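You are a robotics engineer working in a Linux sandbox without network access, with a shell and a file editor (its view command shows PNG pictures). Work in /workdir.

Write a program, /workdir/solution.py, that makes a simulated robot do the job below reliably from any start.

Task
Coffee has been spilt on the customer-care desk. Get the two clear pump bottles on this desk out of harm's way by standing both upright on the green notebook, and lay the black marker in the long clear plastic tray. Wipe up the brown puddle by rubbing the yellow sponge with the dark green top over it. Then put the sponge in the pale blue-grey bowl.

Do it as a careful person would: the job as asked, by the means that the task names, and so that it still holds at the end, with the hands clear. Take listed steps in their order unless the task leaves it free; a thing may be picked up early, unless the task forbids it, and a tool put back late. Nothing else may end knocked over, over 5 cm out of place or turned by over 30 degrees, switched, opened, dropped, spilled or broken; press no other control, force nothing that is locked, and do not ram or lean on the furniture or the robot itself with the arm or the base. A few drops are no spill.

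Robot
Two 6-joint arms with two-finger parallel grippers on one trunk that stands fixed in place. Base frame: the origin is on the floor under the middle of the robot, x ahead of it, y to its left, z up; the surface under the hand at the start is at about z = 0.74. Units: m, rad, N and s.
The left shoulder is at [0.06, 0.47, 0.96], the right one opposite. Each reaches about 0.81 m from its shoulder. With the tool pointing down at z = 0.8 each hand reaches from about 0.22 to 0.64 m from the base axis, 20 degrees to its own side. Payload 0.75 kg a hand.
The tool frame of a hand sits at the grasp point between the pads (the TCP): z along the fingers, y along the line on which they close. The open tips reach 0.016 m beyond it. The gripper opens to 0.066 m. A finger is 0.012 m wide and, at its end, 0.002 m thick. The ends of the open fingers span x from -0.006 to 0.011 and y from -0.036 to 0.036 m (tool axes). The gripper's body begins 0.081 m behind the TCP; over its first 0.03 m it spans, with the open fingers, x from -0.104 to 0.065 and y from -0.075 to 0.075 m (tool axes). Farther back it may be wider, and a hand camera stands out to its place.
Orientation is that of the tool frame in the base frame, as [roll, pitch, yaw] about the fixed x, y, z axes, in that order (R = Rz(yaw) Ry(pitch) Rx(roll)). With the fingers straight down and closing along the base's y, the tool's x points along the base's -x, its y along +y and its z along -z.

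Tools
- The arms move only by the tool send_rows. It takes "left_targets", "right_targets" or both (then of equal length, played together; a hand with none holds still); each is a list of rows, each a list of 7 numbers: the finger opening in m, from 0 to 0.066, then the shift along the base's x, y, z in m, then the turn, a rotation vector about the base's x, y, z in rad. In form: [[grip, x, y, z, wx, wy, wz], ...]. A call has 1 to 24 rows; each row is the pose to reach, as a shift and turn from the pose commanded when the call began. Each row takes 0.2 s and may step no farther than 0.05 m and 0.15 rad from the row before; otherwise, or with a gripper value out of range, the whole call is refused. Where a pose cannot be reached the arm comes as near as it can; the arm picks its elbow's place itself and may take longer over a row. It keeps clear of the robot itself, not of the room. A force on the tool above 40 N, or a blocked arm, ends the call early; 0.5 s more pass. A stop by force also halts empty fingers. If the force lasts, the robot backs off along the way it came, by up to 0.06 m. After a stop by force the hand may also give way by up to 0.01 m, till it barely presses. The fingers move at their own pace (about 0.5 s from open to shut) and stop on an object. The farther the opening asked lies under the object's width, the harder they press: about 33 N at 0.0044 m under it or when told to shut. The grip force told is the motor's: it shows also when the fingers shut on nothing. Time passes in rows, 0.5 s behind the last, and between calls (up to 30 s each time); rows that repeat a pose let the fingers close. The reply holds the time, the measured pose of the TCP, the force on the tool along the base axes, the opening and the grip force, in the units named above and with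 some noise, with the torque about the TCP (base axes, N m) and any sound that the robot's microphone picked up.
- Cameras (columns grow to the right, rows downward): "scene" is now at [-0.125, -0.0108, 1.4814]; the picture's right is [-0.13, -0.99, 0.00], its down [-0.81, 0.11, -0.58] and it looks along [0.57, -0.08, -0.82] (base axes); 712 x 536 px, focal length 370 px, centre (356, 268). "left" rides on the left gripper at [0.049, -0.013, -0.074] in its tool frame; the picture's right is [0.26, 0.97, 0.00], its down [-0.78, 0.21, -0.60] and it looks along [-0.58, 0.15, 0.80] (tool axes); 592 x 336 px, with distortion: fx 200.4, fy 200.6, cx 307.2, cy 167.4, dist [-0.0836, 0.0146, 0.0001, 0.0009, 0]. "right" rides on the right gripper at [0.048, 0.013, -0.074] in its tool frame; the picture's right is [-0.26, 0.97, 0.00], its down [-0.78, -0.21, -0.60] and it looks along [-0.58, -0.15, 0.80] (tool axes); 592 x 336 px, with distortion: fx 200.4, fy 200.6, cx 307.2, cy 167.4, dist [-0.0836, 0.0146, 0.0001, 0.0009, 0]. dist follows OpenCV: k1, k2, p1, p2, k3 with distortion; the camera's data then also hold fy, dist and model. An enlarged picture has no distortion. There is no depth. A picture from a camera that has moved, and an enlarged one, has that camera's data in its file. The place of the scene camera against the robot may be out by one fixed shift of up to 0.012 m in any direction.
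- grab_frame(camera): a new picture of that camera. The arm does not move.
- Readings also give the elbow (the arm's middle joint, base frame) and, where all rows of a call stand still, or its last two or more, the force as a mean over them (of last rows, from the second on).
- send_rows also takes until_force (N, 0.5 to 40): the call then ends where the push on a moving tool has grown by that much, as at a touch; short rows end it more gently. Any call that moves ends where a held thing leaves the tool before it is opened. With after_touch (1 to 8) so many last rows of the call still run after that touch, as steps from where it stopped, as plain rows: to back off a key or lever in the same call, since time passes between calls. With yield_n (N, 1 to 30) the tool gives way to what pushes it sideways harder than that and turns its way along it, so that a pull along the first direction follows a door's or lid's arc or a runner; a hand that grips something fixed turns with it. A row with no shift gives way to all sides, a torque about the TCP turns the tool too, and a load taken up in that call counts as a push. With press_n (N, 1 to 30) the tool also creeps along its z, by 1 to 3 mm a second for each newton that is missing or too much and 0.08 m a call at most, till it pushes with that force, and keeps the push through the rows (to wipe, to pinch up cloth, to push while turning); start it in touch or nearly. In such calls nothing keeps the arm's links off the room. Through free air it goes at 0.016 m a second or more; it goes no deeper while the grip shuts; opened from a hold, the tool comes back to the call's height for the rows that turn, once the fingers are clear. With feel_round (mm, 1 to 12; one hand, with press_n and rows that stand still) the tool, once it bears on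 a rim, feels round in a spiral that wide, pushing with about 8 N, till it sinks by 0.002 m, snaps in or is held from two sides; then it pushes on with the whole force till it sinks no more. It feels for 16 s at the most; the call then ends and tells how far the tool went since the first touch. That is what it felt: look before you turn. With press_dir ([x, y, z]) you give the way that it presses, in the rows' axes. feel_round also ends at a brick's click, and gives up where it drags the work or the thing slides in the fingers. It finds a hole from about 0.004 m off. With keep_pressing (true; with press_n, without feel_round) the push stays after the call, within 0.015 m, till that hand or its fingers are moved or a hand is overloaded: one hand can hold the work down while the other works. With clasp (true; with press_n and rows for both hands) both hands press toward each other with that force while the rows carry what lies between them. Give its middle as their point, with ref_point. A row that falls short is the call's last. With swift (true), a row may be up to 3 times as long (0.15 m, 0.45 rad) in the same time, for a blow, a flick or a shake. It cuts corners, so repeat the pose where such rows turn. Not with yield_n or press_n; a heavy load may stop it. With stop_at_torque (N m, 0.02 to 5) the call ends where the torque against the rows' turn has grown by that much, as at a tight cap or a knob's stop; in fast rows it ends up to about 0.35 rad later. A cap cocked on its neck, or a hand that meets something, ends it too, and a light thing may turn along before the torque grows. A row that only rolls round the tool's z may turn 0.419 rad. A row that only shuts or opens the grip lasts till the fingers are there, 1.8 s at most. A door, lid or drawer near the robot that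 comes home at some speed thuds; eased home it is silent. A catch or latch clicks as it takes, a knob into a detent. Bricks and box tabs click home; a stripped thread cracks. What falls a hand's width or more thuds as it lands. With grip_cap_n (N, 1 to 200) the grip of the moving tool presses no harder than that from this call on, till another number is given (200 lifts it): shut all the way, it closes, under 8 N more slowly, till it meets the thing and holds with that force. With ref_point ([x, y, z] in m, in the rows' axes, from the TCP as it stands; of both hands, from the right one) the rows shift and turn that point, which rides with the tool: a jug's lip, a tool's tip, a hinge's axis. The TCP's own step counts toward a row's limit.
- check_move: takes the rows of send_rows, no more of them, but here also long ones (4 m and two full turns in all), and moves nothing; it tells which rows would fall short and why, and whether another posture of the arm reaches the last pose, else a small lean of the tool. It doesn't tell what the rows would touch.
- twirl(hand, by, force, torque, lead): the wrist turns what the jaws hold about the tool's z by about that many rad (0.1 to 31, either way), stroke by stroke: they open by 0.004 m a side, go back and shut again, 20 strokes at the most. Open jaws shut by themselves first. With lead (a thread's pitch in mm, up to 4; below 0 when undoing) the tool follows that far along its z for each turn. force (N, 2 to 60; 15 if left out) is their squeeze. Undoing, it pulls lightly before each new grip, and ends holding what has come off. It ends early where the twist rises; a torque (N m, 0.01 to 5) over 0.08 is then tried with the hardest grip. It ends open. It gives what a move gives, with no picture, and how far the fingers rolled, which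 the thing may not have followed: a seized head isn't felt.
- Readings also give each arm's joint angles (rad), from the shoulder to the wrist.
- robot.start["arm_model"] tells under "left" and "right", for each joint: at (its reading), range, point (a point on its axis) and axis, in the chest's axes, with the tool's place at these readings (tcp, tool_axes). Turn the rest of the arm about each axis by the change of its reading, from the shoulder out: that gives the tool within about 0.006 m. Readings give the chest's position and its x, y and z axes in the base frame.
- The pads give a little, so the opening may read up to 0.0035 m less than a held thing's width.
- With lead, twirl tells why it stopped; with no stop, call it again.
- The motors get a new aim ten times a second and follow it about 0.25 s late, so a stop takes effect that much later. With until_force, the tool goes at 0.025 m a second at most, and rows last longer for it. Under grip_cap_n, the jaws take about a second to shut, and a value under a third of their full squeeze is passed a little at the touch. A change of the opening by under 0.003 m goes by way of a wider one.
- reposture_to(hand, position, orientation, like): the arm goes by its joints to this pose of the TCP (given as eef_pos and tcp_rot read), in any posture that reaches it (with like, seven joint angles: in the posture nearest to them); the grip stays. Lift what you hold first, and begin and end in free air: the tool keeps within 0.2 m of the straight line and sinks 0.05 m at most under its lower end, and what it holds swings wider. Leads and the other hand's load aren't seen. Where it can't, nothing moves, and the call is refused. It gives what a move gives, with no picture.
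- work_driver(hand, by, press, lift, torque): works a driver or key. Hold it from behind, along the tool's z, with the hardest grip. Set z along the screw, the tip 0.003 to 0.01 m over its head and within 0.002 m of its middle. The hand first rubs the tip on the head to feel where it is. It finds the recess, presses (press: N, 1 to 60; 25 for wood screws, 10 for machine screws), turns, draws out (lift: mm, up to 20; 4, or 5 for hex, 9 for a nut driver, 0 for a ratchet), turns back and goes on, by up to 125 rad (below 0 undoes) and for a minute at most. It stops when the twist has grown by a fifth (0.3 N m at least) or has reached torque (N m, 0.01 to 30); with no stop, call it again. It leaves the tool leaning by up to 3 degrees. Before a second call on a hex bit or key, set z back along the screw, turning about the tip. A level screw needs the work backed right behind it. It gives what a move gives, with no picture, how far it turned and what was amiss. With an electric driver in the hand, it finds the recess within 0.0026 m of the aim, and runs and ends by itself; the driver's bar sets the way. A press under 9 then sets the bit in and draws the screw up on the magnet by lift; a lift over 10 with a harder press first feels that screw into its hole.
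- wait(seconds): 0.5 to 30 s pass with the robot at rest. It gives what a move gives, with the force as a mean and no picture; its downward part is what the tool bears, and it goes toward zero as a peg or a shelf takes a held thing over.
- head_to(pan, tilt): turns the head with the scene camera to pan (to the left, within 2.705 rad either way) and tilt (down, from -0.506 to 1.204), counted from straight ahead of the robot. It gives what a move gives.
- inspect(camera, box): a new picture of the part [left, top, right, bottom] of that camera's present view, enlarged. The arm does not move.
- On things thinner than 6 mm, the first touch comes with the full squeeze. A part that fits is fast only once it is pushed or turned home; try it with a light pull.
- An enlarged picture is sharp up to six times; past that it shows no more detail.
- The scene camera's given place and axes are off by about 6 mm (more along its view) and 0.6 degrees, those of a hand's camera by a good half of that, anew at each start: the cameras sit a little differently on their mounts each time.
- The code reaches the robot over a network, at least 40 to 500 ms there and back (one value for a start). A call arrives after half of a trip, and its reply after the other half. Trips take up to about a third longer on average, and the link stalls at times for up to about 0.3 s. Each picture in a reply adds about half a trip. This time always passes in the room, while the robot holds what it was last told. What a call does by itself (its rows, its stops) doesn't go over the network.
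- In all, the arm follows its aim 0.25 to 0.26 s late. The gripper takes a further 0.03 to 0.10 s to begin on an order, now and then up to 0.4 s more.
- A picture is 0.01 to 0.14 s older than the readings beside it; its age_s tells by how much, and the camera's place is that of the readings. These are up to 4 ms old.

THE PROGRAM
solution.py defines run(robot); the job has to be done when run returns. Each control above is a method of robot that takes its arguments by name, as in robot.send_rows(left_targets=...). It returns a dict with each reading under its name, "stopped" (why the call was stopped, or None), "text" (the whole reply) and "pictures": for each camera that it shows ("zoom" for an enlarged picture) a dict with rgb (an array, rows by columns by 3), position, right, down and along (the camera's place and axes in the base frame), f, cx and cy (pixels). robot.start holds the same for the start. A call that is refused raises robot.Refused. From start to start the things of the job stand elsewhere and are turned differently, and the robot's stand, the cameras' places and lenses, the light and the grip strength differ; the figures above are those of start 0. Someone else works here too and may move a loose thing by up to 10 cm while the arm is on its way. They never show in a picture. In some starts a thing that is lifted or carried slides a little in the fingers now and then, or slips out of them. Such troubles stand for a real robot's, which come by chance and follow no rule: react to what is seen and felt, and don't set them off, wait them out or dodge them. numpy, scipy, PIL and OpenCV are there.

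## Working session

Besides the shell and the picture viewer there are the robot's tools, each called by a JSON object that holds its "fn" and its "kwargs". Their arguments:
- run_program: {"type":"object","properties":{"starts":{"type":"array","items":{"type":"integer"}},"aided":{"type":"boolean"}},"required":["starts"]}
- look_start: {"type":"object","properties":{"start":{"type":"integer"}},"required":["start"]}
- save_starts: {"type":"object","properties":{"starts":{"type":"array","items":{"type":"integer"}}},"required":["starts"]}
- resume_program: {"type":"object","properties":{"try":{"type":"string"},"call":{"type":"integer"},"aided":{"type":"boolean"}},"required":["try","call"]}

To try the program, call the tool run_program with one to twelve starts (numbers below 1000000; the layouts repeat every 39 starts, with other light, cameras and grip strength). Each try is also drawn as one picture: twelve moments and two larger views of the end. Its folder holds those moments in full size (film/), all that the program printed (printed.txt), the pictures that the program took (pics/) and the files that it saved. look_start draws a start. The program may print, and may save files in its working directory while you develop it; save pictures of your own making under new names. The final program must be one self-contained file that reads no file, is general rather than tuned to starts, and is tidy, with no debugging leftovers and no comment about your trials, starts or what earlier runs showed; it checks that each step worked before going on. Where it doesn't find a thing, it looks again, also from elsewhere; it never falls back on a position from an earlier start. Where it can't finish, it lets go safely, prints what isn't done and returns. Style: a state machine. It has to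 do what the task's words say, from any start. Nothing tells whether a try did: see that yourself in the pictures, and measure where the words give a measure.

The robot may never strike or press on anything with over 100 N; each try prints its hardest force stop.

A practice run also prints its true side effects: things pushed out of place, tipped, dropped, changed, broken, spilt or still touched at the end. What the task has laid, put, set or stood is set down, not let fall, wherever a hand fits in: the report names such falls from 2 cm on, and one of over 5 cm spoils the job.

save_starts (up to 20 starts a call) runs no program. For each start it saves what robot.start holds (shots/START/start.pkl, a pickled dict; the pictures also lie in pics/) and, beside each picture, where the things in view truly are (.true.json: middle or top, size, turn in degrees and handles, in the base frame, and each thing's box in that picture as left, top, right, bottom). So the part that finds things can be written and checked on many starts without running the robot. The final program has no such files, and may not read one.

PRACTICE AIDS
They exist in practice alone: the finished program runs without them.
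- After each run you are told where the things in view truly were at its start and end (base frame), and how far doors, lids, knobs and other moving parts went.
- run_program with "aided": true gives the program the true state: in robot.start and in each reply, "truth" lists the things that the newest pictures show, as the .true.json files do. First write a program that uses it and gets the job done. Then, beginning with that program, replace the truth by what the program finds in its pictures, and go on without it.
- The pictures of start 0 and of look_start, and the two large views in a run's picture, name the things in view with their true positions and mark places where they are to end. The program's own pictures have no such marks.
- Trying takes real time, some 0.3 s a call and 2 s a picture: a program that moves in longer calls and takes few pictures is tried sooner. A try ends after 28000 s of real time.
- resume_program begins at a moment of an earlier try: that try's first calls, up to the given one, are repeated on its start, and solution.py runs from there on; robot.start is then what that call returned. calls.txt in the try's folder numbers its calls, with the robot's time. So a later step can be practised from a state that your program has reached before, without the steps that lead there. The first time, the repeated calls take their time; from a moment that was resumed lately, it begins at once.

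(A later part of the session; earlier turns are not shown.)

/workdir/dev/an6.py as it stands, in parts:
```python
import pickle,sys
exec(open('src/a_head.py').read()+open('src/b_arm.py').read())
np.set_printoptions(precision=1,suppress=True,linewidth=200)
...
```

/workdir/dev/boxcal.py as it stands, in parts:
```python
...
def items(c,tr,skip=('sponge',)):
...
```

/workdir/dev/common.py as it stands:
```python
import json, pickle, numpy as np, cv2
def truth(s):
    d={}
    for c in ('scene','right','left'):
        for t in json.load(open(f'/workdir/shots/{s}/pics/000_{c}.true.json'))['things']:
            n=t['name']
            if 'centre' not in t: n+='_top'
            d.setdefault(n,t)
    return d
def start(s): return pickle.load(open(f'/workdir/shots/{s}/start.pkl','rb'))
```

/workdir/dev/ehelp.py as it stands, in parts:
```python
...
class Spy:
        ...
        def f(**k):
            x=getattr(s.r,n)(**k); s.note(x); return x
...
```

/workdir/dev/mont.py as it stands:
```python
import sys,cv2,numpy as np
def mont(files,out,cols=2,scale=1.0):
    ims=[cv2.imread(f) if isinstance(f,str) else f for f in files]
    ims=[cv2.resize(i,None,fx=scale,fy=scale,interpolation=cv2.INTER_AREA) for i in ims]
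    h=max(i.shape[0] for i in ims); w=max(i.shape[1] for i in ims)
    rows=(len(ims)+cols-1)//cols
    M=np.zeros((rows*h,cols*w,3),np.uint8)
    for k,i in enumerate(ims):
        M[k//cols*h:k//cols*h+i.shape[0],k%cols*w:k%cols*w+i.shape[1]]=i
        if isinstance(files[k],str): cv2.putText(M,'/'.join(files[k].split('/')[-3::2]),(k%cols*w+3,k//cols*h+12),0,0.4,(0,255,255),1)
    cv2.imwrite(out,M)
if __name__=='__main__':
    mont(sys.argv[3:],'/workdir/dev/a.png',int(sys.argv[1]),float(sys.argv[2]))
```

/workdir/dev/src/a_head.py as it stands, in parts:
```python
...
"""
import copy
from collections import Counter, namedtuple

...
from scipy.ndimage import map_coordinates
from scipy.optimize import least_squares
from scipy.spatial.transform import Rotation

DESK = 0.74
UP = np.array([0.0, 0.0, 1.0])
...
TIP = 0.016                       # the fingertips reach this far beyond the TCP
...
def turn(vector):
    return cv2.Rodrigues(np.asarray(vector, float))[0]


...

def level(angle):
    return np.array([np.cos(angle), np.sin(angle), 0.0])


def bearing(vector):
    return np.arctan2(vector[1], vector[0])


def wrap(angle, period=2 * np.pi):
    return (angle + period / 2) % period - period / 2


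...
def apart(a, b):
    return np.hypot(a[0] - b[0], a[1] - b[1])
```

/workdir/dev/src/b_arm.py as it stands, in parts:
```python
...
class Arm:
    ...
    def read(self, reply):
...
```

View /workdir/dev/a.png

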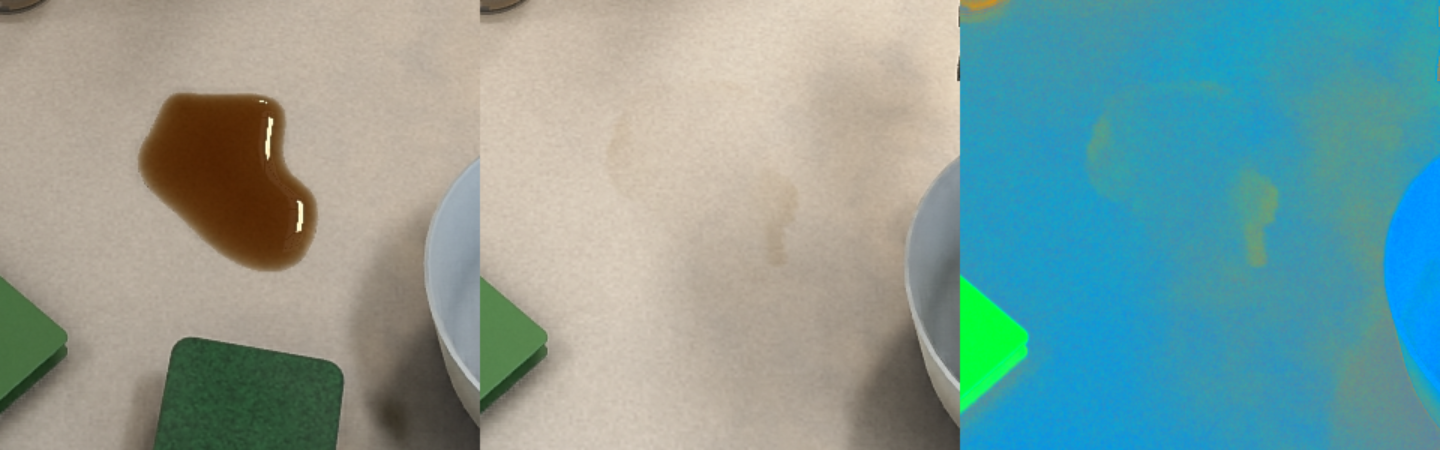

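```bash
cd /workdir/dev; python -c "
import pickle,cv2,numpy as np
from mont import mont
for r in ('004_start39','005_start0','008_start0','009_start39','010_start0'):
    L=pickle.load(open(f'../runs/{r}/log.pkl','rb')); print(r,[(l[0],l[1] if isinstance(l[1],str) else '') for l in L if l[0]!='pose'])
L=pickle.load(open('../runs/009_start39/log.pkl','rb'))
ims=[l[2]['rgb'][...,::-1] for l in L if l[0] in('open',) and l[1]=='scene'][1:]+[l[2]['rgb'][...,::-1] for l in L if l[0]=='tray3']
z=[l[2] for l in L if l[0]=='tray3'][0]; print({k:v for k,v in z.items() if k!='rgb'})
L=pickle.load(open('../runs/004_start78/log.pkl','rb'))
ims+=[l[1]['pictures']['zoom']['rgb'][...,::-1] for l in L if l[0]=='map']
mont(ims,'a.png',2,1)
"
```

```text
004_start39 [('start', ''), ('scene', ''), ('map', ''), ('map', '')]
005_start0 [('start', ''), ('scene', ''), ('scene', ''), ('scene', ''), ('scene', ''), ('scene', ''), ('scene', ''), ('obj', 'front sanitizer bottle'), ('obj', 'notebook'), ('obj', 'back sanitizer bottle'), ('obj', 'marker'), ('obj', 'sponge'), ('obj', 'plastic bowl'), ('obj', 'acrylic pen tray'), ('obj', 'ticket card'), ('obj', 'cards'), ('obj', 'puddle'), ('grip', ''), ('grip', ''), ('grip', ''), ('grip', '')]
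008_start0 [('far', 'right'), ('near', 'right'), ('at', 'right'), ('shut', 'right'), ('shut', 'scene'), ('lift', 'scene'), ('carried', 'right'), ('carried', 'scene'), ('open', 'scene'), ('far', 'right'), ('near', 'right'), ('at', 'right'), ('shut', 'right'), ('shut', 'scene'), ('lift', 'scene'), ('carried', 'right'), ('carried', 'scene'), ('open', 'scene'), ('mfar', 'right'), ('mnear', 'right'), ('tray', 'right'), ('tray', 'scene'), ('tray2', 'scene'), ('tray3', 'scene'), ('sfar', 'right')]
009_start39 [('far', 'right'), ('near', 'right'), ('at', 'right'), ('shut', 'right'), ('shut', 'scene'), ('lift', 'scene'), ('carried', 'right'), ('carried', 'scene'), ('open', 'scene'), ('far', 'right'), ('near', 'right'), ('at', 'right'), ('shut', 'right'), ('shut', 'scene'), ('lift', 'scene'), ('carried', 'right'), ('carried', 'scene'), ('open', 'scene'), ('mfar', 'right'), ('mnear', 'right'), ('tray', 'right'), ('tray', 'scene'), ('tray2', 'scene'), ('tray3', 'scene'), ('sfar', 'right'), ('snear', 'right'), ('sat', 'right'), ('sat', 'scene')]
010_start0 [('before', 'scene'), ('sfar', 'right'), ('snear', 'right'), ('sshut', 'right'), ('slift', 'scene'), ('over', 'right'), ('press', 'scene'), ('press', 'right'), ('rubbed', 'right'), ('bowl', 'right'), ('wiped', 'scene'), ('inbowl', 'right'), ('end', 'scene')]
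{'position': array([-1.1390e-01, -2.0000e-04,  1.4951e+00]), 'right': array([-0.0012, -1.    ,  0.    ]), 'down': array([-0.7169,  0.0009, -0.6972]), 'along': array([ 0.6972, -0.0008, -0.7169]), 'f': 1346.0, 'cx': -236.0, 'cy': 92.0, 'age_s': 0.036}
```

View /workdir/dev/a.png

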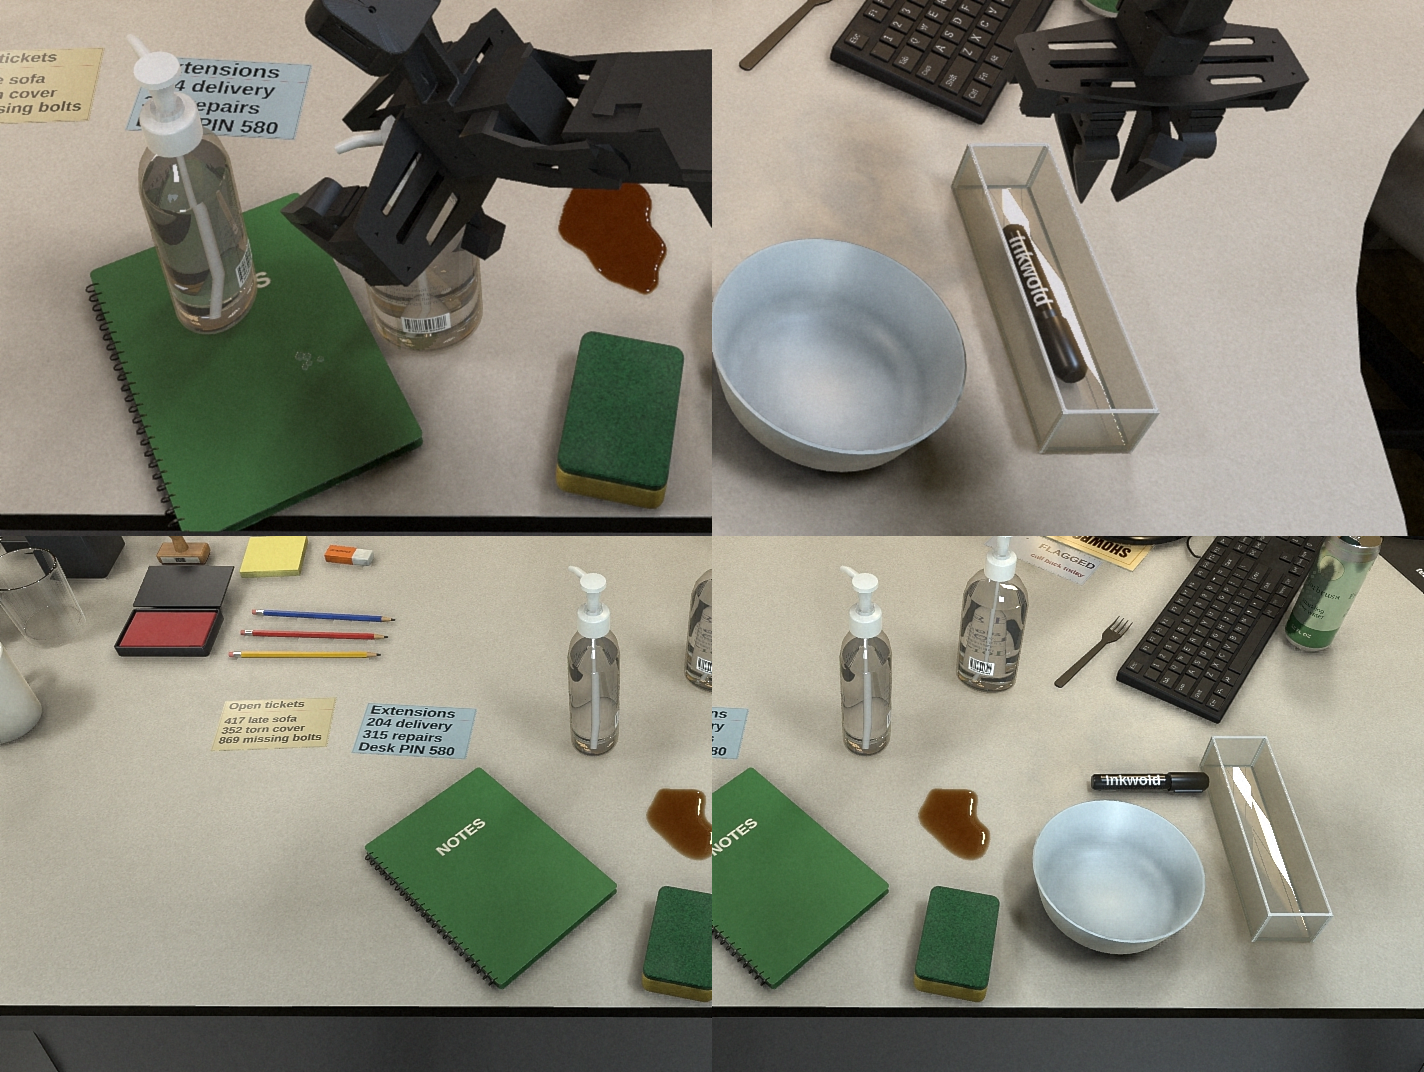

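```bash
cd /workdir/dev; python -c "
import pickle,cv2,numpy as np
from mont import mont
from common import *
L=pickle.load(open('../runs/008_start0/log.pkl','rb'))
ims=[cv2.resize(l[2]['rgb'][110:290,240:380,::-1],None,fx=3,fy=3,interpolation=cv2.INTER_CUBIC) for l in L if l[0] in('at',)]
for side in ('right','left'):
    A=np.array([start(s)['pictures'][side]['rgb'] for s in range(39)]).astype(float)
    m=np.log(A.max(3)+10).mean(0); m=(m-m.min())/(m.max()-m.min())*255
    ims.append(cv2.resize(np.dstack([m]*3).astype(np.uint8)[80:290,120:490],None,fx=2,fy=2,interpolation=cv2.INTER_CUBIC))
cv2.imwrite('a.png',np.vstack([np.hstack([ims[0],ims[2]]),np.hstack([ims[1],ims[3]])]))
C=[]
for s in range(39):
    p=start(s)['pictures']['scene']; f=p['rgb'].reshape(-1,3).astype(float); v=f.sum(1); w=np.median(f[v>np.percentile(v,85)],0); C.append([w[1],w[0]/w[1],w[2]/w[1]])
print(np.percentile(C,[0,10,50,90,100],axis=0).round(2))
for s in range(4):
  d=start(s)
  from scipy.spatial.transform import Rotation as R
  for side in ('right','left'):
    p=d['pictures'][side]; A=R.from_euler('xyz',d[side+'_tcp_rot']).as_matrix(); print(side,((p['position']-np.array(d[side+'_eef_pos']))@A).round(4),(p['along']@A).round(3),p['f'],p['cx'],p['cy'])
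"
```

```text
Traceback (most recent call last):
  File "<string>", line 11, in <module>
    cv2.imwrite('a.png',np.vstack([np.hstack([ims[0],ims[2]]),np.hstack([ims[1],ims[3]])]))
                                   ~~~~~~~~~^^^^^^^^^^^^^^^^^
ValueError: all the input array dimensions except for the concatenation axis must match exactly, but along dimension 0, the array at index 0 has size 540 and the array at index 1 has size 420
```

View /workdir/dev/a.png

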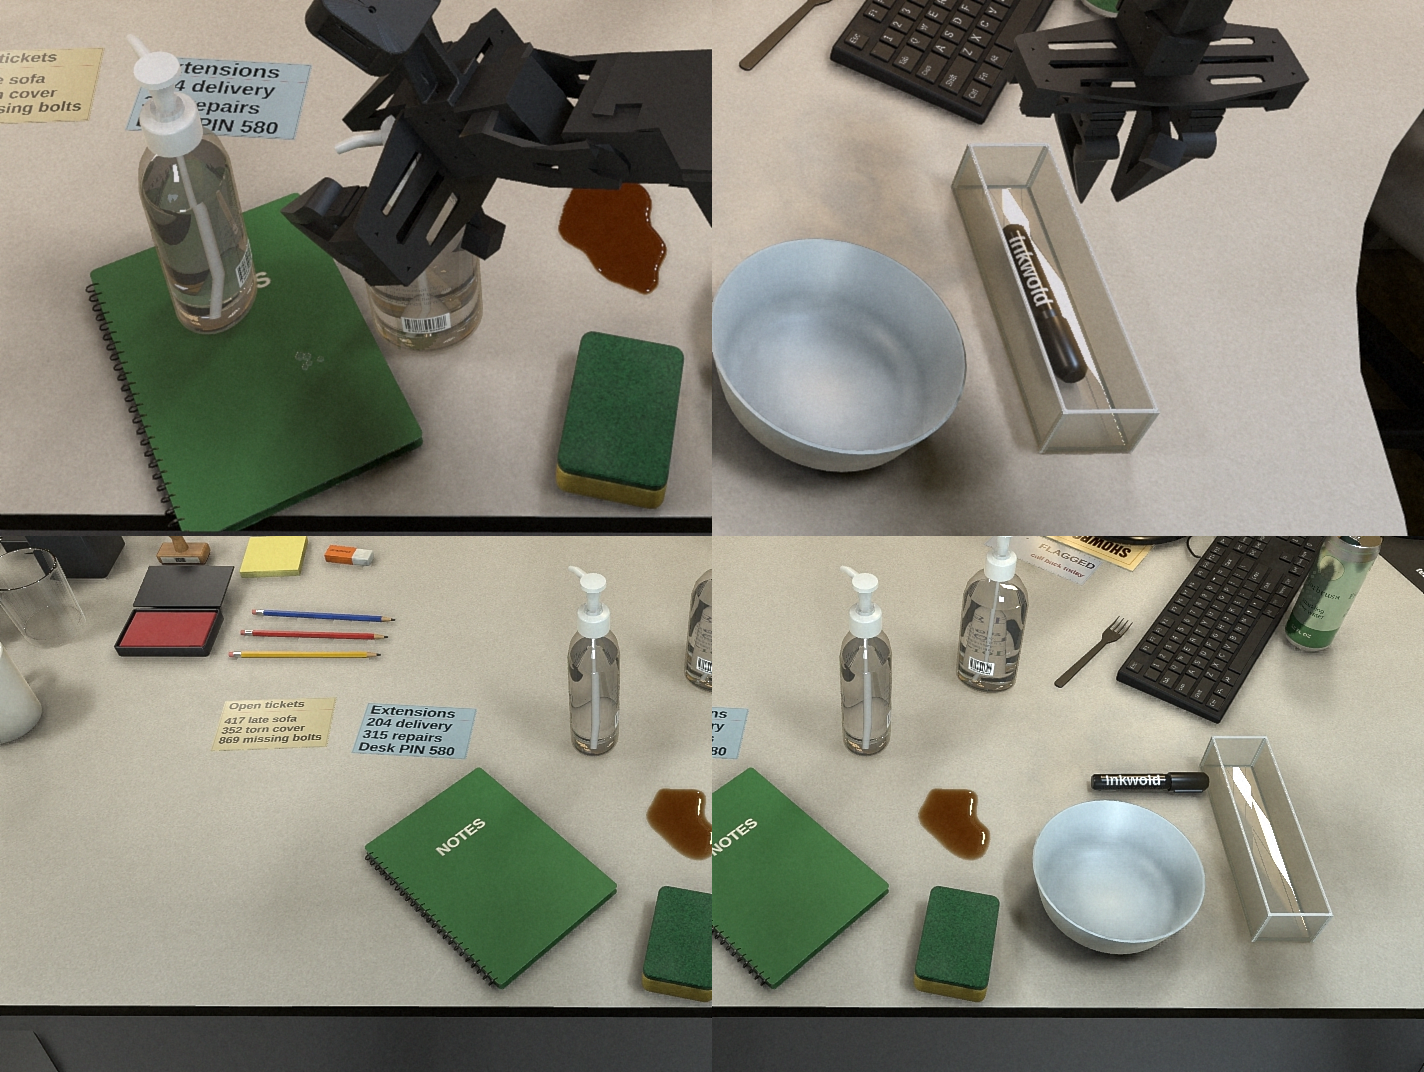

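```bash
cd /workdir/dev; rm a.png; python -c "
import pickle,cv2,numpy as np
from mont import mont
from common import *
L=pickle.load(open('../runs/008_start0/log.pkl','rb'))
ims=[cv2.resize(l[2]['rgb'][120:280,240:380,::-1],None,fx=3,fy=3,interpolation=cv2.INTER_CUBIC) for l in L if l[0] in('at',)]
A=np.array([start(s)['pictures']['right']['rgb'] for s in range(39)]).astype(float)
m=np.log(A.max(3)+10).mean(0); m=(m-m.min())/(m.max()-m.min())*255
ims.append(cv2.resize(np.dstack([m]*3).astype(np.uint8)[80:320,120:490],None,fx=2,fy=2,interpolation=cv2.INTER_CUBIC))
cv2.imwrite('a.png',np.hstack(ims[1:]))
C=[]
for s in range(39):
    p=start(s)['pictures']['scene']; f=p['rgb'].reshape(-1,3).astype(float); v=f.sum(1); w=np.median(f[v>np.percentile(v,85)],0); C.append([w[1],w[0]/w[1],w[2]/w[1]])
print(np.percentile(C,[0,10,50,90,100],axis=0).round(2))
for s in range(4):
  d=start(s)
  from scipy.spatial.transform import Rotation as R
  for side in ('right','left'):
    p=d['pictures'][side]; A=R.from_euler('xyz',d[side+'_tcp_rot']).as_matrix(); print(side,((p['position']-np.array(d[side+'_eef_pos']))@A).round(4),(p['along']@A).round(3),p['f'],p['cx'],p['cy'])
"
```

```text
[[174.     1.     0.83]
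 [186.     1.02   0.87]
 [206.     1.06   0.9 ]
 [229.2    1.09   0.93]
 [241.     1.14   0.96]]
right [ 0.0489  0.0134 -0.0734] [-0.577 -0.154  0.802] 200.4 307.2 167.4
left [ 0.0494 -0.0125 -0.0748] [-0.578  0.152  0.802] 200.4 307.2 167.4
right [ 0.048   0.0138 -0.073 ] [-0.576 -0.154  0.803] 200.4 307.2 167.4
left [ 0.0486 -0.0124 -0.0748] [-0.577  0.153  0.802] 200.4 307.2 167.4
right [ 0.0492  0.0133 -0.0735] [-0.576 -0.153  0.803] 200.4 307.2 167.4
left [ 0.0497 -0.0125 -0.075 ] [-0.578  0.151  0.802] 200.4 307.2 167.4
right [ 0.0482  0.0136 -0.0737] [-0.578 -0.152  0.802] 200.4 307.2 167.4
left [ 0.0488 -0.0123 -0.0744] [-0.577  0.155  0.802] 200.4 307.2 167.4
```

View /workdir/dev/a.png

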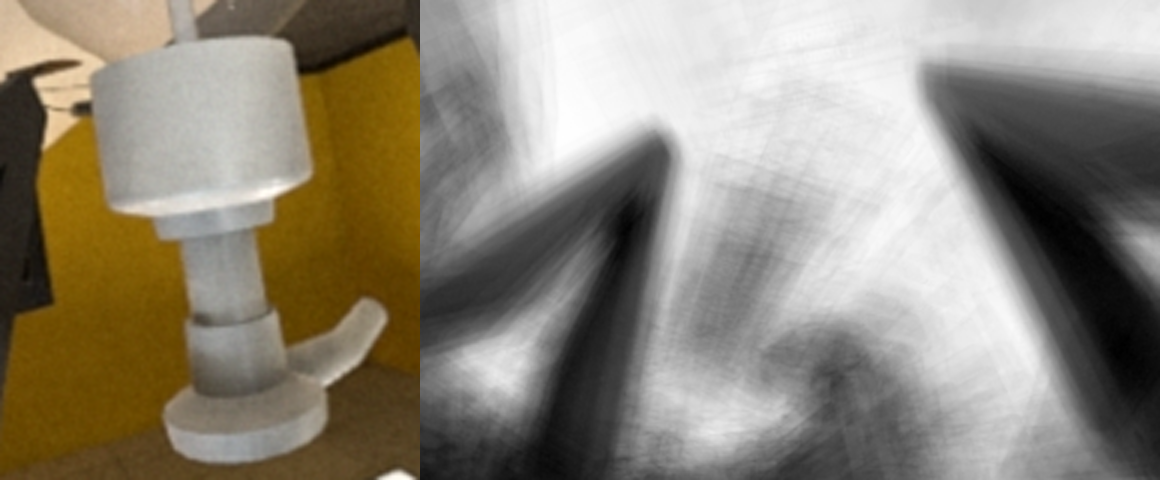

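```bash
cd /workdir/dev; cat > src/c_see.py <<'EOF'
# ---------------------------------------------------------------- pictures

class View:
    """A picture with its camera."""

    def __init__(self, picture, shift=0.0):
        self.rgb = cv2.GaussianBlur(np.asarray(picture["rgb"], np.float32), (0, 0), 0.6)
        self.eye = np.array(picture["position"]) + shift
        self.axes = np.array([picture["right"], picture["down"], picture["along"]]).T
        self.focal = np.array([picture["f"], picture.get("fy", picture["f"])])
        self.centre = np.array([picture["cx"], picture["cy"]]) - 0.5
        self.bend = picture.get("dist")
        self.bright = np.percentile(self.rgb[..., 1], 85)

    def pixels(self, points):
        local = (points - self.eye) @ self.axes
        flat = local[..., :2] / np.maximum(local[..., 2:], 1e-3)
        if self.bend is not None:
            square = np.minimum((flat * flat).sum(-1, keepdims=True), 5.0)
            flat = flat * (1 + self.bend[0] * square + self.bend[1] * square * square)
        return flat * self.focal + self.centre

    def sample(self, image, points):
        """The image's values where these points show; NaN outside it."""
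        pixels = self.pixels(points)
        return map_coordinates(image, [pixels[..., 1], pixels[..., 0]], order=1, cval=np.nan)

    def grain(self, place):
        """The size of a pixel at this place."""
        return np.linalg.norm(place - self.eye) / self.focal[0]

    def ratio(self, a, b):
        return np.log((self.rgb[..., a] + 15) / (self.rgb[..., b] + 15))


def ramp(value, low, high):
    return np.clip((value - low) / (high - low), 0, 1)


def green(view):
    return ramp(view.ratio(1, 0), 0.02, 0.3) * ramp(view.ratio(1, 2), 0.0, 0.08)


def brown(view):
    return ramp(view.ratio(0, 1), 0.15, 0.35) * ramp(view.ratio(1, 2), 0.05, 0.25)


def black(view):
    return ramp(view.rgb.max(2) / view.bright, 0.55, 0.2) * ramp(abs(view.ratio(0, 1)), 0.35, 0.2)


def pale_blue(view):
    return view.ratio(2, 0) * 6 + ramp(view.rgb.min(2) / view.bright, 0.2, 0.4)


def white(view):
    return np.minimum(view.ratio(2, 0), 0.05) * 4 + np.log(view.rgb.min(2) + 30) * 3


def light(view):
    return np.log(view.rgb[..., 2] + 30) * 10


# ---------------------------------------------------------------- the things

def drum(radius, low, high):
    ring = np.array([level(a) for a in np.linspace(0, 2 * np.pi, 32, endpoint=False)]) * radius
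    return np.vstack([ring + UP * low, ring + UP * high])


def rod(radius, start, end):
    return drum(radius, start, end)[:, ::-1]


def slab(length, width, low, high):
    return np.array([[x * length / 2, y * width / 2, z]
                     for x in (-1, 1) for y in (-1, 1) for z in (low, high)])


def finger(side, gap):
    """The wedge at the end of a finger, in the tool's frame."""
    inner = gap / 2
    return np.array([[x, side * (inner + y), TIP] for x in (-0.004, 0.007) for y in (0, 0.002)]
                    + [[x, side * (inner + y), -0.029] for x in (-0.014, 0.019) for y in (0, 0.02)])


# parts: convex pieces about an origin that lies `height` over the desk, x along
# the thing; tint: what sets it off; period: the turn after which it looks the
# same; stride: the step of a search; wire: only its rim shows, as a thin line.
Thing = namedtuple("Thing", "name parts height tint period stride least wire", defaults=[False])
PUMP = Thing("bottle", [drum(0.016, -0.01, 0.01), drum(0.0058, 0.0, 0.035), drum(0.0073, 0.0305, 0.046),
                        drum(0.012, 0.0435, 0.0485)], 0.17, white, 0, 0.003, 0.5)
NOTEBOOK = Thing("notebook", [slab(0.21, 0.149, -0.011, 0)], 0.012, green, np.pi, 0.012, 0.35)
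SPONGE = Thing("sponge", [slab(0.09, 0.06, -0.007, 0)], 0.032, green, np.pi, 0.008, 0.6)
MARKER = Thing("marker", [rod(0.0085, -0.06, 0.03), rod(0.0105, 0.02, 0.06)], 0.009, black,
               2 * np.pi, 0.005, 0.6)
TRAY = Thing("tray", [slab(0.213, 0.056, 0, 0)], 0.048, light, np.pi, 0.005, 0.4, True)
BOWL = Thing("bowl", [drum(0.077, 0, 0)], 0.056, pale_blue, 0, 0.01, 0.5)


class Sighting(namedtuple("Sighting", "place axes score")):
    @property
    def heading(self):
        return bearing(self.axes[:, 0])


def outline(parts, eye, count):
    """Points on the outline of convex parts seen from the eye, and the ways out of it."""
    ahead = unit(np.vstack(parts).mean(0) - eye)
    side = unit(np.cross(ahead, [0.6, 0.5, 0.62]))

    def flat(points):
        rays = points - eye
        return np.float32(rays @ np.c_[side, np.cross(ahead, side)] / (rays @ ahead)[:, None] * 1000)

    hulls = [part[cv2.convexHull(flat(part), returnPoints=False)[:, 0]] for part in parts]
    spacing = cv2.arcLength(cv2.convexHull(flat(np.vstack(hulls))), True) / count
    points, outward = [], []
    for hull in hulls:
        ring = np.vstack([hull, hull[:1]])
        run = np.r_[0, np.cumsum(np.linalg.norm(np.diff(flat(ring), axis=0), axis=1))]
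        marks = np.arange(spacing / 2, run[-1], spacing)
        edge = np.searchsorted(run, marks) - 1
        along = np.diff(ring, axis=0)[edge]
        spots = ring[edge] + along * ((marks - run[edge]) / np.diff(run)[edge])[:, None]
        others = [flat(other) for other in hulls if other is not hull]
        free = [all(cv2.pointPolygonTest(other, spot.tolist(), False) < 0 for other in others)
                for spot in flat(spots)]
        points.append(spots[free])
        outward.append(unit(np.cross(along, spots - eye))[free])
    return np.vstack(points), np.vstack(outward)


def contrast(view, image, points, steps, wire, crest=None):
    """How clearly the image falls off from each point by its step, from -1 to 1."""
    inner, outer = view.sample(image, points - steps), view.sample(image, points + steps)
    if wire:
        inner, outer = view.sample(image if crest is None else crest, points), np.maximum(inner, outer)
    return np.nan_to_num(inner - outer)


def scan(view, image, thing, centre, reach):
    """The likeliest poses of a thing on a grid about the centre."""
    stride = thing.stride
    grid = np.meshgrid(*[np.arange(-(r // stride), r // stride + 1) * stride for r in reach])
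    places = centre + np.stack(grid, -1).reshape(-1, 3)
    crest = cv2.dilate(image, np.ones((2 * int(0.6 * stride / view.grain(centre) + 0.5) + 1,) * 2))
    shown = view.sample(crest, places)
    places = places[shown > (0.3 if thing.tint in (green, black) else -np.inf)]
    if thing.period:
        eye = UP * 10
        turns = np.arange(0, thing.period, 1.3 * stride / abs(np.vstack(thing.parts)).max())
        headings = np.tile(turns[:, None], len(places))
    else:
        eye = np.array([-apart(view.eye, centre), 0, view.eye[2] - centre[2]])
        headings = bearing((places - view.eye).T)[None]
    points, outward = outline(thing.parts, eye, 28 if thing.period else 48)
    scores = []
    for row in headings:
        axes = Rotation.from_rotvec(np.outer(row[:1] if thing.period else row, -UP)).as_matrix()
        fall = contrast(view, crest if thing.wire else image, places[:, None] + points @ axes,
                        outward @ axes * stride * (2 if thing.wire else 0.9), thing.wire)
        scores.append(np.tanh(2 * fall).mean(1))
    scores, guesses = np.array(scores), []
    while len(guesses) < 8 and scores.size and scores.max() > 0.1:
        row, best = np.unravel_index(scores.argmax(), scores.shape)
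        guesses.append(Sighting(places[best], turn(UP * headings[row, best]), scores[row, best]))
        alike = abs(wrap(headings - headings[row, best])) < 0.5
        scores[alike & (np.linalg.norm(places - places[best], axis=1) < 6 * stride)] = 0
    return guesses


def refine(view, image, thing, guess, give):
    """Pull an outline onto the picture's edges; give: how freely it shifts and turns."""
    place, axes = guess.place, guess.axes
    grain, moved = view.grain(place), np.zeros(6)
    margin = max(1.5 * grain, 0.003) if thing.wire else max(1.2 * grain, 0.001)
    for share in (1.5, 1.2, 0.8, 0.5, 0.3, 0.3):
        span = max(share * thing.stride, 2 * grain)
        points, outward = (a @ axes.T for a in outline(thing.parts, (view.eye - place) @ axes, 120))
        offsets = np.linspace(-span, span, 25)
        fall = contrast(view, image, place + points[:, None] + outward[:, None] * offsets[:, None],
                        outward[:, None] * margin, thing.wire)
        fall = fall * (1 - 0.4 * (offsets / span) ** 2)
        edges, clear = offsets[fall.argmax(1)], ramp(fall.max(1), 0.05, 0.5)
        slopes = np.c_[outward, np.cross(points, outward)] * give
        change = np.zeros(6)
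        for _ in range(5):
            weight = clear / (1 + ((edges - slopes @ change) / (0.3 * span)) ** 2) / span ** 2
            change = np.linalg.solve(slopes.T * weight @ slopes + np.eye(6),
                                     slopes.T * weight @ edges - moved)
        moved += change
        place, axes = place + (change * give)[:3], turn((change * give)[3:]) @ axes
    return Sighting(place, axes, float(np.tanh(2 * fall[:, abs(offsets) <= margin].max(1)).mean()))


FLAT = np.array([0.05, 0.05, 0, 0, 0, 0.5])
LOOSE = np.array([0.05, 0.05, 0.01, 0.04, 0.04, 0.5])


def search(view, thing, centre, reach, give=FLAT):
    """All separate matches of a thing within reach of the centre, the best first."""
    image = thing.tint(view)
    fits = [refine(view, image, thing, guess, give) for guess in scan(view, image, thing, centre, reach)]
    found = []
    for fit in sorted(fits, key=lambda fit: -fit.score):
        if all(apart(fit.place, other.place) > 0.04 for other in found):
            found.append(fit)
    return found


EOF
python - <<'EOF'
s=open('src/a_head.py').read()
s=s.replace('''def level(angle):''','''def unit(vectors):
    return vectors / np.linalg.norm(vectors, axis=-1, keepdims=True)


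def level(angle):''').replace("import copy\n","").replace("from scipy.optimize import least_squares\n","")
open('src/a_head.py','w').write(s)
EOF
cat > lib.py <<'EOF'
import glob,pickle,sys,time
for f in sorted(glob.glob('/workdir/dev/src/*.py')): exec(compile(open(f).read(),f,'exec'))
from common import truth,start
from mont import mont
np.set_printoptions(precision=3,suppress=True,linewidth=200)
NAMES={'bottle':['front sanitizer bottle','back sanitizer bottle'],'notebook':['notebook'],'sponge':['sponge'],'marker':['marker'],'tray':['acrylic pen tray'],'bowl':['plastic bowl']}
def draw(im,v,th,s,col=(255,0,255)):
    p,o=outline(th.parts,(v.eye-s.place)@s.axes,60)
    for u in v.pixels(s.place+p@s.axes.T): cv2.circle(im,tuple(int(x) for x in np.round(u)),1,col,-1)
    cv2.putText(im,'%.2f'%s.score,tuple(int(x) for x in v.pixels(s.place)),0,.45,col,1)
EOF
cat > t1.py <<'EOF'
from lib import *
for s in map(int,sys.argv[1:]):
    v=View(start(s)['pictures']['scene']); T=truth(s); line=f'{s:2d}'
    for th in (PUMP,NOTEBOOK,SPONGE,MARKER,TRAY,BOWL):
        t=time.time(); F=search(v,th,np.array([.48,.03,DESK+th.height]),(.3,.58,0))
        tr=[T[n]['centre'] for n in NAMES[th.name] if n in T]
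        good=[max([f.score for f in F if apart(f.place,c)<.035],default=0) for c in tr]
        bad=max([f.score for f in F if all(apart(f.place,c)>.035 for c in tr)],default=0)
        line+=f' | {th.name[:4]} '+','.join('%.2f'%g for g in good)+' (%.2f) %.0fs'%(bad,time.time()-t)
    print(line)
EOF
python t1.py 0 1 2 3 4 5 29 36
```

```text
 0 | bott 0.87,0.90 (0.81) 2s | note 0.95 (0.46) 0s | spon 0.95 (0.49) 0s | mark 0.68 (0.76) 2s | tray 0.59 (0.60) 15s | bowl 0.87 (0.56) 0s
 1 | bott 0.00,0.93 (0.77) 2s | note 0.94 (0.44) 0s | spon 0.94 (0.61) 0s | mark 0.00 (0.73) 3s | tray 0.58 (0.56) 13s | bowl 0.76 (0.65) 0s
 2 | bott 0.87,0.91 (0.75) 2s | note 0.93 (0.48) 0s | spon 0.95 (0.52) 0s | mark 0.00 (0.76) 2s | tray 0.00 (0.60) 13s | bowl 0.90 (0.75) 0s
 3 | bott 0.84,0.90 (0.95) 2s | note 0.93 (0.48) 0s | spon 0.94 (0.50) 0s | mark 0.60 (0.71) 2s | tray 0.49 (0.70) 16s | bowl 0.89 (0.65) 0s
 4 | bott 0.71,0.93 (0.79) 2s | note 0.94 (0.49) 0s | spon 0.95 (0.52) 0s | mark 0.00 (0.69) 3s | tray 0.63 (0.39) 13s | bowl 0.80 (0.68) 0s
 5 | bott 0.76,0.91 (0.78) 2s | note 0.74 (0.39) 0s | spon 0.94 (0.49) 0s | mark 0.00 (0.74) 3s | tray 0.00 (0.70) 13s | bowl 0.85 (0.62) 0s
29 | bott 0.93,0.96 (0.78) 1s | note 0.38 (0.36) 0s | spon 0.96 (0.54) 0s | mark 0.00 (0.74) 4s | tray 0.00 (0.79) 15s | bowl 0.74 (0.68) 0s
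36 | bott 0.91,0.91 (0.80) 2s | note 0.93 (0.48) 0s | spon 0.95 (0.49) 0s | mark 0.00 (0.76) 5s | tray 0.64 (0.51) 18s | bowl 0.87 (0.65) 0s
```

```bash
cd /workdir/dev; cat > t2.py <<'EOF'
from lib import *
S=[np.array([.06,.47]),np.array([.06,-.47])]
for s in range(39):
    T=truth(s); tr=T.get('acrylic pen tray')
    if tr is None: print(s,'no tray'); continue
    p=np.array(tr['centre'])+turn(UP*np.radians(tr['yaw']-180))@[.028,.3,0]
    f=lambda p:'%.2f/%.2f'%tuple(apart(p,q) for q in S)
    g=lambda n:f(T[n]['centre']) if n in T else '    -    '
    k=np.array(T['sponge']['corners']); d=max(k[1]-k[0],k[2]-k[1],key=lambda d:np.hypot(*d[:2]))
    print(f'{s:2d}','pud',f(p),'spo',g('sponge'),'%4.0f'%np.degrees(wrap(bearing(d),np.pi)),'bowl',g('plastic bowl'),'nb',g('notebook'),'%4.0f'%wrap(T['notebook']['yaw']+90,180),'fb',g('front sanitizer bottle'),'bb',g('back sanitizer bottle'),'mk',g('marker'),'p-bowl %.3f'%apart(p,T['plastic bowl']['centre']),'m-bowl %.3f'%apart(T['marker']['centre'],T['plastic bowl']['centre']) if 'marker' in T else '')
print([ (j['range']) for j in start(0)['arm_model']['right']['joints']] if 'joints' in start(0)['arm_model']['right'] else start(0)['arm_model']['right'])
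EOF
python t2.py
```

```text
 0 pud 0.66/0.54 spo 0.59/0.45  -12 bowl 0.75/0.37 nb 0.47/0.66   45 fb 0.67/0.68 bb 0.84/0.67 mk 0.86/0.46 p-bowl 0.169 m-bowl 0.150
 1 pud 0.65/0.61 spo 0.57/0.55    0 bowl 0.72/0.44 nb 0.43/0.72   42 fb 0.66/0.75 bb 0.80/0.69 mk 0.85/0.53 p-bowl 0.176 m-bowl 0.156
 2 pud 0.62/0.57 spo 0.52/0.55  -56 bowl 0.70/0.41 nb 0.38/0.77  -55 fb 0.62/0.73 bb 0.75/0.65 mk 0.82/0.48 p-bowl 0.163 m-bowl 0.153
 3 pud 0.70/0.50 spo 0.59/0.47   -4 bowl 0.79/0.36 nb 0.43/0.69   58 fb 0.70/0.67 bb 0.83/0.70 mk 0.91/0.44 p-bowl 0.155 m-bowl 0.149
 4 pud 0.62/0.57 spo 0.49/0.59   -9 bowl 0.70/0.40 nb 0.39/0.81  -72 fb 0.61/0.70 bb 0.70/0.75 mk 0.82/0.48 p-bowl 0.172 m-bowl 0.160
 5 pud 0.64/0.50 spo 0.56/0.47   -7 bowl 0.72/0.34 nb 0.41/0.65  -63 fb 0.68/0.59 bb 0.80/0.67 mk 0.84/0.41 p-bowl 0.162 m-bowl 0.155
6 no tray
 7 pud 0.69/0.57 spo 0.61/0.51    0 bowl 0.74/0.41 nb 0.47/0.68   63 fb 0.67/0.70 bb 0.84/0.69 mk 0.89/0.51 p-bowl 0.163 m-bowl 0.176
 8 pud 0.70/0.50 spo 0.63/0.42  -32 bowl 0.78/0.35 nb 0.48/0.68   76 fb 0.74/0.63 bb 0.88/0.61 mk 0.91/0.44 p-bowl 0.158 m-bowl 0.158
 9 pud 0.66/0.54 spo 0.61/0.48   11 bowl 0.74/0.38 nb 0.47/0.65   76 fb 0.67/0.66 bb 0.86/0.70 mk 0.86/0.46 p-bowl 0.158 m-bowl 0.158
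10 pud 0.64/0.50 spo 0.49/0.54  -29 bowl 0.74/0.33 nb 0.34/0.76   12 fb 0.62/0.64 bb 0.72/0.56 mk 0.84/0.41 p-bowl 0.175 m-bowl 0.152
11 pud 0.68/0.47 spo 0.59/0.44   48 bowl 0.77/0.29 nb 0.41/0.69  -27 fb 0.64/0.58 bb 0.80/0.62 mk 0.88/0.39 p-bowl 0.174 m-bowl 0.168
12 pud 0.66/0.54 spo 0.55/0.48   -4 bowl 0.75/0.36 nb 0.46/0.65   -7 fb 0.73/0.62 bb 0.84/0.63 mk 0.86/0.46 p-bowl 0.178 m-bowl 0.161
13 pud 0.68/0.47 spo 0.59/0.44   45 bowl 0.77/0.30 nb 0.42/0.65   81 fb 0.66/0.63 bb 0.81/0.64 mk 0.88/0.39 p-bowl 0.166 m-bowl 0.157
14 pud 0.58/0.61 spo 0.46/0.57  -82 bowl 0.65/0.45 nb 0.31/0.80   -6 fb 0.58/0.75 bb 0.69/0.78 mk 0.78/0.51 p-bowl 0.164 m-bowl 0.160
15 pud 0.62/0.57 spo 0.45/0.59   70 bowl 0.69/0.40 nb 0.32/0.81   39 fb 0.64/0.72 bb 0.72/0.68 mk 0.82/0.48 p-bowl 0.172 m-bowl 0.172
16 pud 0.68/0.47 spo 0.59/0.44   33 bowl 0.76/0.30 nb 0.46/0.66   80 fb 0.70/0.58 bb 0.83/0.70 mk 0.88/0.39 p-bowl 0.171 m-bowl 0.171
17 pud 0.73/0.54 spo 0.65/0.44   87 bowl 0.80/0.39 nb 0.42/0.72  -57 fb 0.72/0.67 bb 0.82/0.64 mk 0.93/0.49 p-bowl 0.158 m-bowl 0.158
18 pud 0.68/0.47 spo 0.58/0.45   74 bowl 0.76/0.33 nb 0.44/0.65  -27 fb 0.68/0.62 bb 0.82/0.67 mk 0.88/0.39 p-bowl 0.143 m-bowl 0.155
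19 pud 0.68/0.47 spo 0.60/0.42   37 bowl 0.78/0.30 nb 0.44/0.61  -69 fb 0.65/0.60 bb 0.83/0.66 mk 0.88/0.39 p-bowl 0.169 m-bowl 0.149
20 pud 0.73/0.54 spo 0.64/0.49  -35 bowl 0.82/0.39 nb 0.45/0.71  -33 fb 0.73/0.67 bb 0.86/0.69 mk 0.93/0.49 p-bowl 0.170 m-bowl 0.145
21 pud 0.68/0.47 spo 0.63/0.39    9 bowl 0.77/0.31 nb 0.41/0.70  -14 fb 0.67/0.63 bb 0.78/0.57 mk 0.88/0.39 p-bowl 0.158 m-bowl 0.158
22 pud 0.66/0.54 spo 0.56/0.50    7 bowl 0.75/0.38 nb 0.38/0.73   33 fb 0.65/0.66 bb 0.77/0.69 mk 0.86/0.46 p-bowl 0.163 m-bowl 0.144
23 pud 0.70/0.50 spo 0.63/0.44   86 bowl 0.79/0.33 nb 0.48/0.61  -29 fb 0.69/0.62 bb 0.80/0.65 mk 0.91/0.44 p-bowl 0.177 m-bowl 0.164
24 pud 0.62/0.57 spo 0.52/0.51  -76 bowl 0.69/0.42 nb 0.39/0.70  -28 fb 0.66/0.70 bb 0.81/0.60 mk 0.82/0.48 p-bowl 0.158 m-bowl 0.158
25 pud 0.62/0.58 spo 0.53/0.51   74 bowl 0.69/0.42 nb 0.38/0.72   32 fb 0.67/0.70 bb 0.74/0.65 mk 0.82/0.48 p-bowl 0.159 m-bowl 0.158
26 pud 0.58/0.61 spo 0.45/0.62   52 bowl 0.65/0.47 nb 0.37/0.87  -74 fb 0.62/0.73 bb 0.71/0.77 mk 0.78/0.51 p-bowl 0.147 m-bowl 0.146
27 pud 0.65/0.61 spo 0.54/0.55   33 bowl 0.72/0.44 nb 0.36/0.79   87 fb 0.64/0.74 bb 0.76/0.69 mk 0.85/0.53 p-bowl 0.171 m-bowl 0.158
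28 pud 0.68/0.47 spo 0.58/0.45    6 bowl 0.77/0.31 nb 0.43/0.67   89 fb 0.65/0.61 bb 0.78/0.69 mk 0.88/0.39 p-bowl 0.158 m-bowl 0.158
29 pud 0.37/0.78 spo 0.35/0.69   45 bowl 0.51/0.66 nb 0.21/0.80   55 fb 0.31/0.92 bb 0.52/1.02 mk 0.58/0.77 p-bowl 0.159 m-bowl 0.147
30 pud 0.69/0.57 spo 0.57/0.49  -87 bowl 0.76/0.42 nb 0.47/0.75   24 fb 0.72/0.71 bb 0.86/0.70 mk 0.89/0.51 p-bowl 0.158 m-bowl 0.158
31 pud 0.66/0.54 spo 0.52/0.52  -52 bowl 0.72/0.39 nb 0.42/0.75   70 fb 0.66/0.67 bb 0.79/0.60 mk 0.86/0.46 p-bowl 0.151 m-bowl 0.169
32 pud 0.62/0.58 spo 0.50/0.55    8 bowl 0.68/0.43 nb 0.33/0.78   59 fb 0.61/0.72 bb 0.70/0.66 mk 0.82/0.48 p-bowl 0.149 m-bowl 0.157
33 pud 0.64/0.50 spo 0.52/0.54    6 bowl 0.73/0.33 nb 0.40/0.73  -85 fb 0.59/0.63 bb 0.74/0.60 mk 0.84/0.41 p-bowl 0.177 m-bowl 0.155
34 pud 0.58/0.61 spo 0.47/0.59   24 bowl 0.66/0.44 nb 0.34/0.82    8 fb 0.59/0.76 bb 0.69/0.81 mk 0.78/0.51 p-bowl 0.171 m-bowl 0.151
35 pud 0.73/0.54 spo 0.57/0.52   70 bowl 0.78/0.39 nb 0.42/0.71   79 fb 0.71/0.68 bb 0.83/0.65 mk 0.93/0.49 p-bowl 0.151 m-bowl 0.174
36 pud 0.45/0.78 spo 0.30/0.76   23 bowl 0.49/0.61 nb 0.28/0.97  -31 fb 0.51/0.92 bb 0.63/0.92 mk 0.62/0.64 p-bowl 0.175 m-bowl 0.150
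37 pud 0.69/0.57 spo 0.60/0.53  -84 bowl 0.74/0.43 nb 0.51/0.68    0 fb 0.70/0.71 bb 0.83/0.70 mk 0.89/0.51 p-bowl 0.146 m-bowl 0.165
38 pud 0.66/0.54 spo 0.57/0.47   84 bowl 0.74/0.38 nb 0.39/0.75   34 fb 0.67/0.70 bb 0.74/0.62 mk 0.86/0.46 p-bowl 0.159 m-bowl 0.158
{'at': [0.69464, 0.07226, 0.0, 1.46712, 0.00122, 1.61478, 0.69324], 'range': [[-3.05433, 3.05433], [-1.81514, 1.22173], [0.0, 0.0], [0.03491, 3.10669], [-3.05433, 3.05433], [-1.8326, 2.19911], [-3.05433, 3.05433]], 'point': [[0.06, -0.47, -0.048], [0.06, -0.47, 0.0], [0.06, -0.47, 0.0], [0.1223, -0.4181, 0.2949], [0.2759, -0.2902, 0.3012], [0.3526, -0.2262, 0.3044], [0.3516, -0.2269, 0.1996]], 'axis': [[0.0, 0.0, 1.0], [-0.6401, 0.7683, 0.0], [0.0, 0.0, 0.0], [-0.6401, 0.7683, 0.0], [0.7679, 0.6398, 0.0315], [-0.6401, 0.7683, 0.0013], [-0.0104, -0.007, -0.9999]], 'slides': [False, False, False, False, False, False, False], 'tcp': [0.3506, -0.2276, 0.1046], 'tool_axes': [[-1.0, -0.0006, 0.0096], [-0.0007, 1.0, -0.007], [-0.0096, -0.007, -0.9999]]}
```

```bash
cd /workdir/dev; cat > t3.py <<'EOF'
from lib import *
from scipy.optimize import least_squares
def dark(view): return -np.log(view.rgb.max(2)+30)
def fing(x,gap): return [np.array([[a,s*(gap/2+y),TIP] for a in x[:2] for y in (x[6],x[2])]+[[a,s*(gap/2+y),-.015] for a in x[3:5] for y in (x[6],x[5])]) for s in (-1,1)]
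x=np.array([-.004,.007,.002,-.011,.015,.014,0]); x0=x.copy()
D=[]
for s in range(39):
    d=start(s)
    for side in ('left','right'):
        v=View(d['pictures'][side]); D.append([v,dark(v),Sighting(np.array(d[side+'_eef_pos']),Rotation.from_euler('xyz',d[side+'_tcp_rot']).as_matrix(),0),d[side+'_finger_gap']])
G=np.array([.005]*3+[0]*3)
for it in range(4):
    F=[];E=[]
    for v,im,g,gap in D:
        th=Thing('f',fing(x,gap),0,dark,0,.005,0); f=refine(v,im,th,g,G); F.append(f)
    sh=np.array([(f.place-d[2].place)@f.axes for f,d in zip(F,D)]); sc=np.array([f.score for f in F]); ok=sc>np.percentile(sc,35)
    print(x*1000,'mean',sh[ok].mean(0)*1000,'sd',sh[ok].std(0)*1000,np.percentile(sc,[0,10,35,50,90]))
    m=sh[ok].mean(0)
    for (v,im,g,gap),f,o in zip(D,F,ok):
        if not o: continue
        p,n=outline(fing(x,gap),(v.eye-f.place)@f.axes,80); k=p[:,2]>-.012; p,n=p[k],n[k]; off=np.linspace(-.003,.003,41)
        c=contrast(v,im,f.place+(p[:,None]+n[:,None]*off[:,None])@f.axes.T,(n@f.axes.T)[:,None]*.0007,False); k=c.max(1)>.4
        E.append((v,f.place-f.axes@m,f.axes,gap,v.pixels(f.place+(p+n*off[c.argmax(1)][:,None])[k]@f.axes.T)))
    def res(x):
        r=[]
        for v,p,A,gap,U in E:
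            H=[cv2.convexHull(np.float32(v.pixels(p+q@A.T))) for q in fing(x/1000,gap)]
            r+=[max(cv2.pointPolygonTest(h,u.tolist(),True) for h in H) for u in U]
        return np.r_[r,(x-x0*1000)*.5]
    r=least_squares(res,x*1000+1e-2,loss='soft_l1',jac=lambda x:np.array([(res(x+e*.05)-res(x-e*.05))/.1 for e in np.eye(7)]).T,max_nfev=8); x=r.x/1000; print('res',np.median(abs(r.fun)))
ims=[]
for i in np.argsort(sc)[[0,2,4,7,10,14,20,30,40,50,60,70]]:
    v=D[i][0]; im=np.uint8(v.rgb[...,::-1]).copy(); draw(im,v,th,F[i]); ims.append(im[70:260,150:480])
mont(ims,'a.png',4,1)
EOF
python t3.py
```

```text
[ -4.   7.   2. -11.  15.  14.   0.] mean [ 1.108  0.537 -2.98 ] sd [2.225 2.133 2.134] [0.445 0.591 0.624 0.631 0.648]
res 0.6787068555835338
[-1.983  7.459  1.866 -7.849 14.223 14.505  0.25 ] mean [ 0.424 -0.097 -0.061] sd [2.719 2.453 2.817] [0.513 0.622 0.638 0.643 0.655]
res 0.35286933931277364
[-1.703  7.889  2.024 -7.172 14.706 14.415  0.336] mean [-0.407 -0.199  0.541] sd [2.79  2.396 2.883] [0.515 0.622 0.64  0.641 0.653]
res 0.3399644827326737
[-1.782  7.77   1.828 -7.309 14.484 14.622  0.19 ] mean [ 0.011  0.039 -0.17 ] sd [2.596 2.38  2.805] [0.516 0.624 0.636 0.643 0.656]
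res 0.3587807740755645
```

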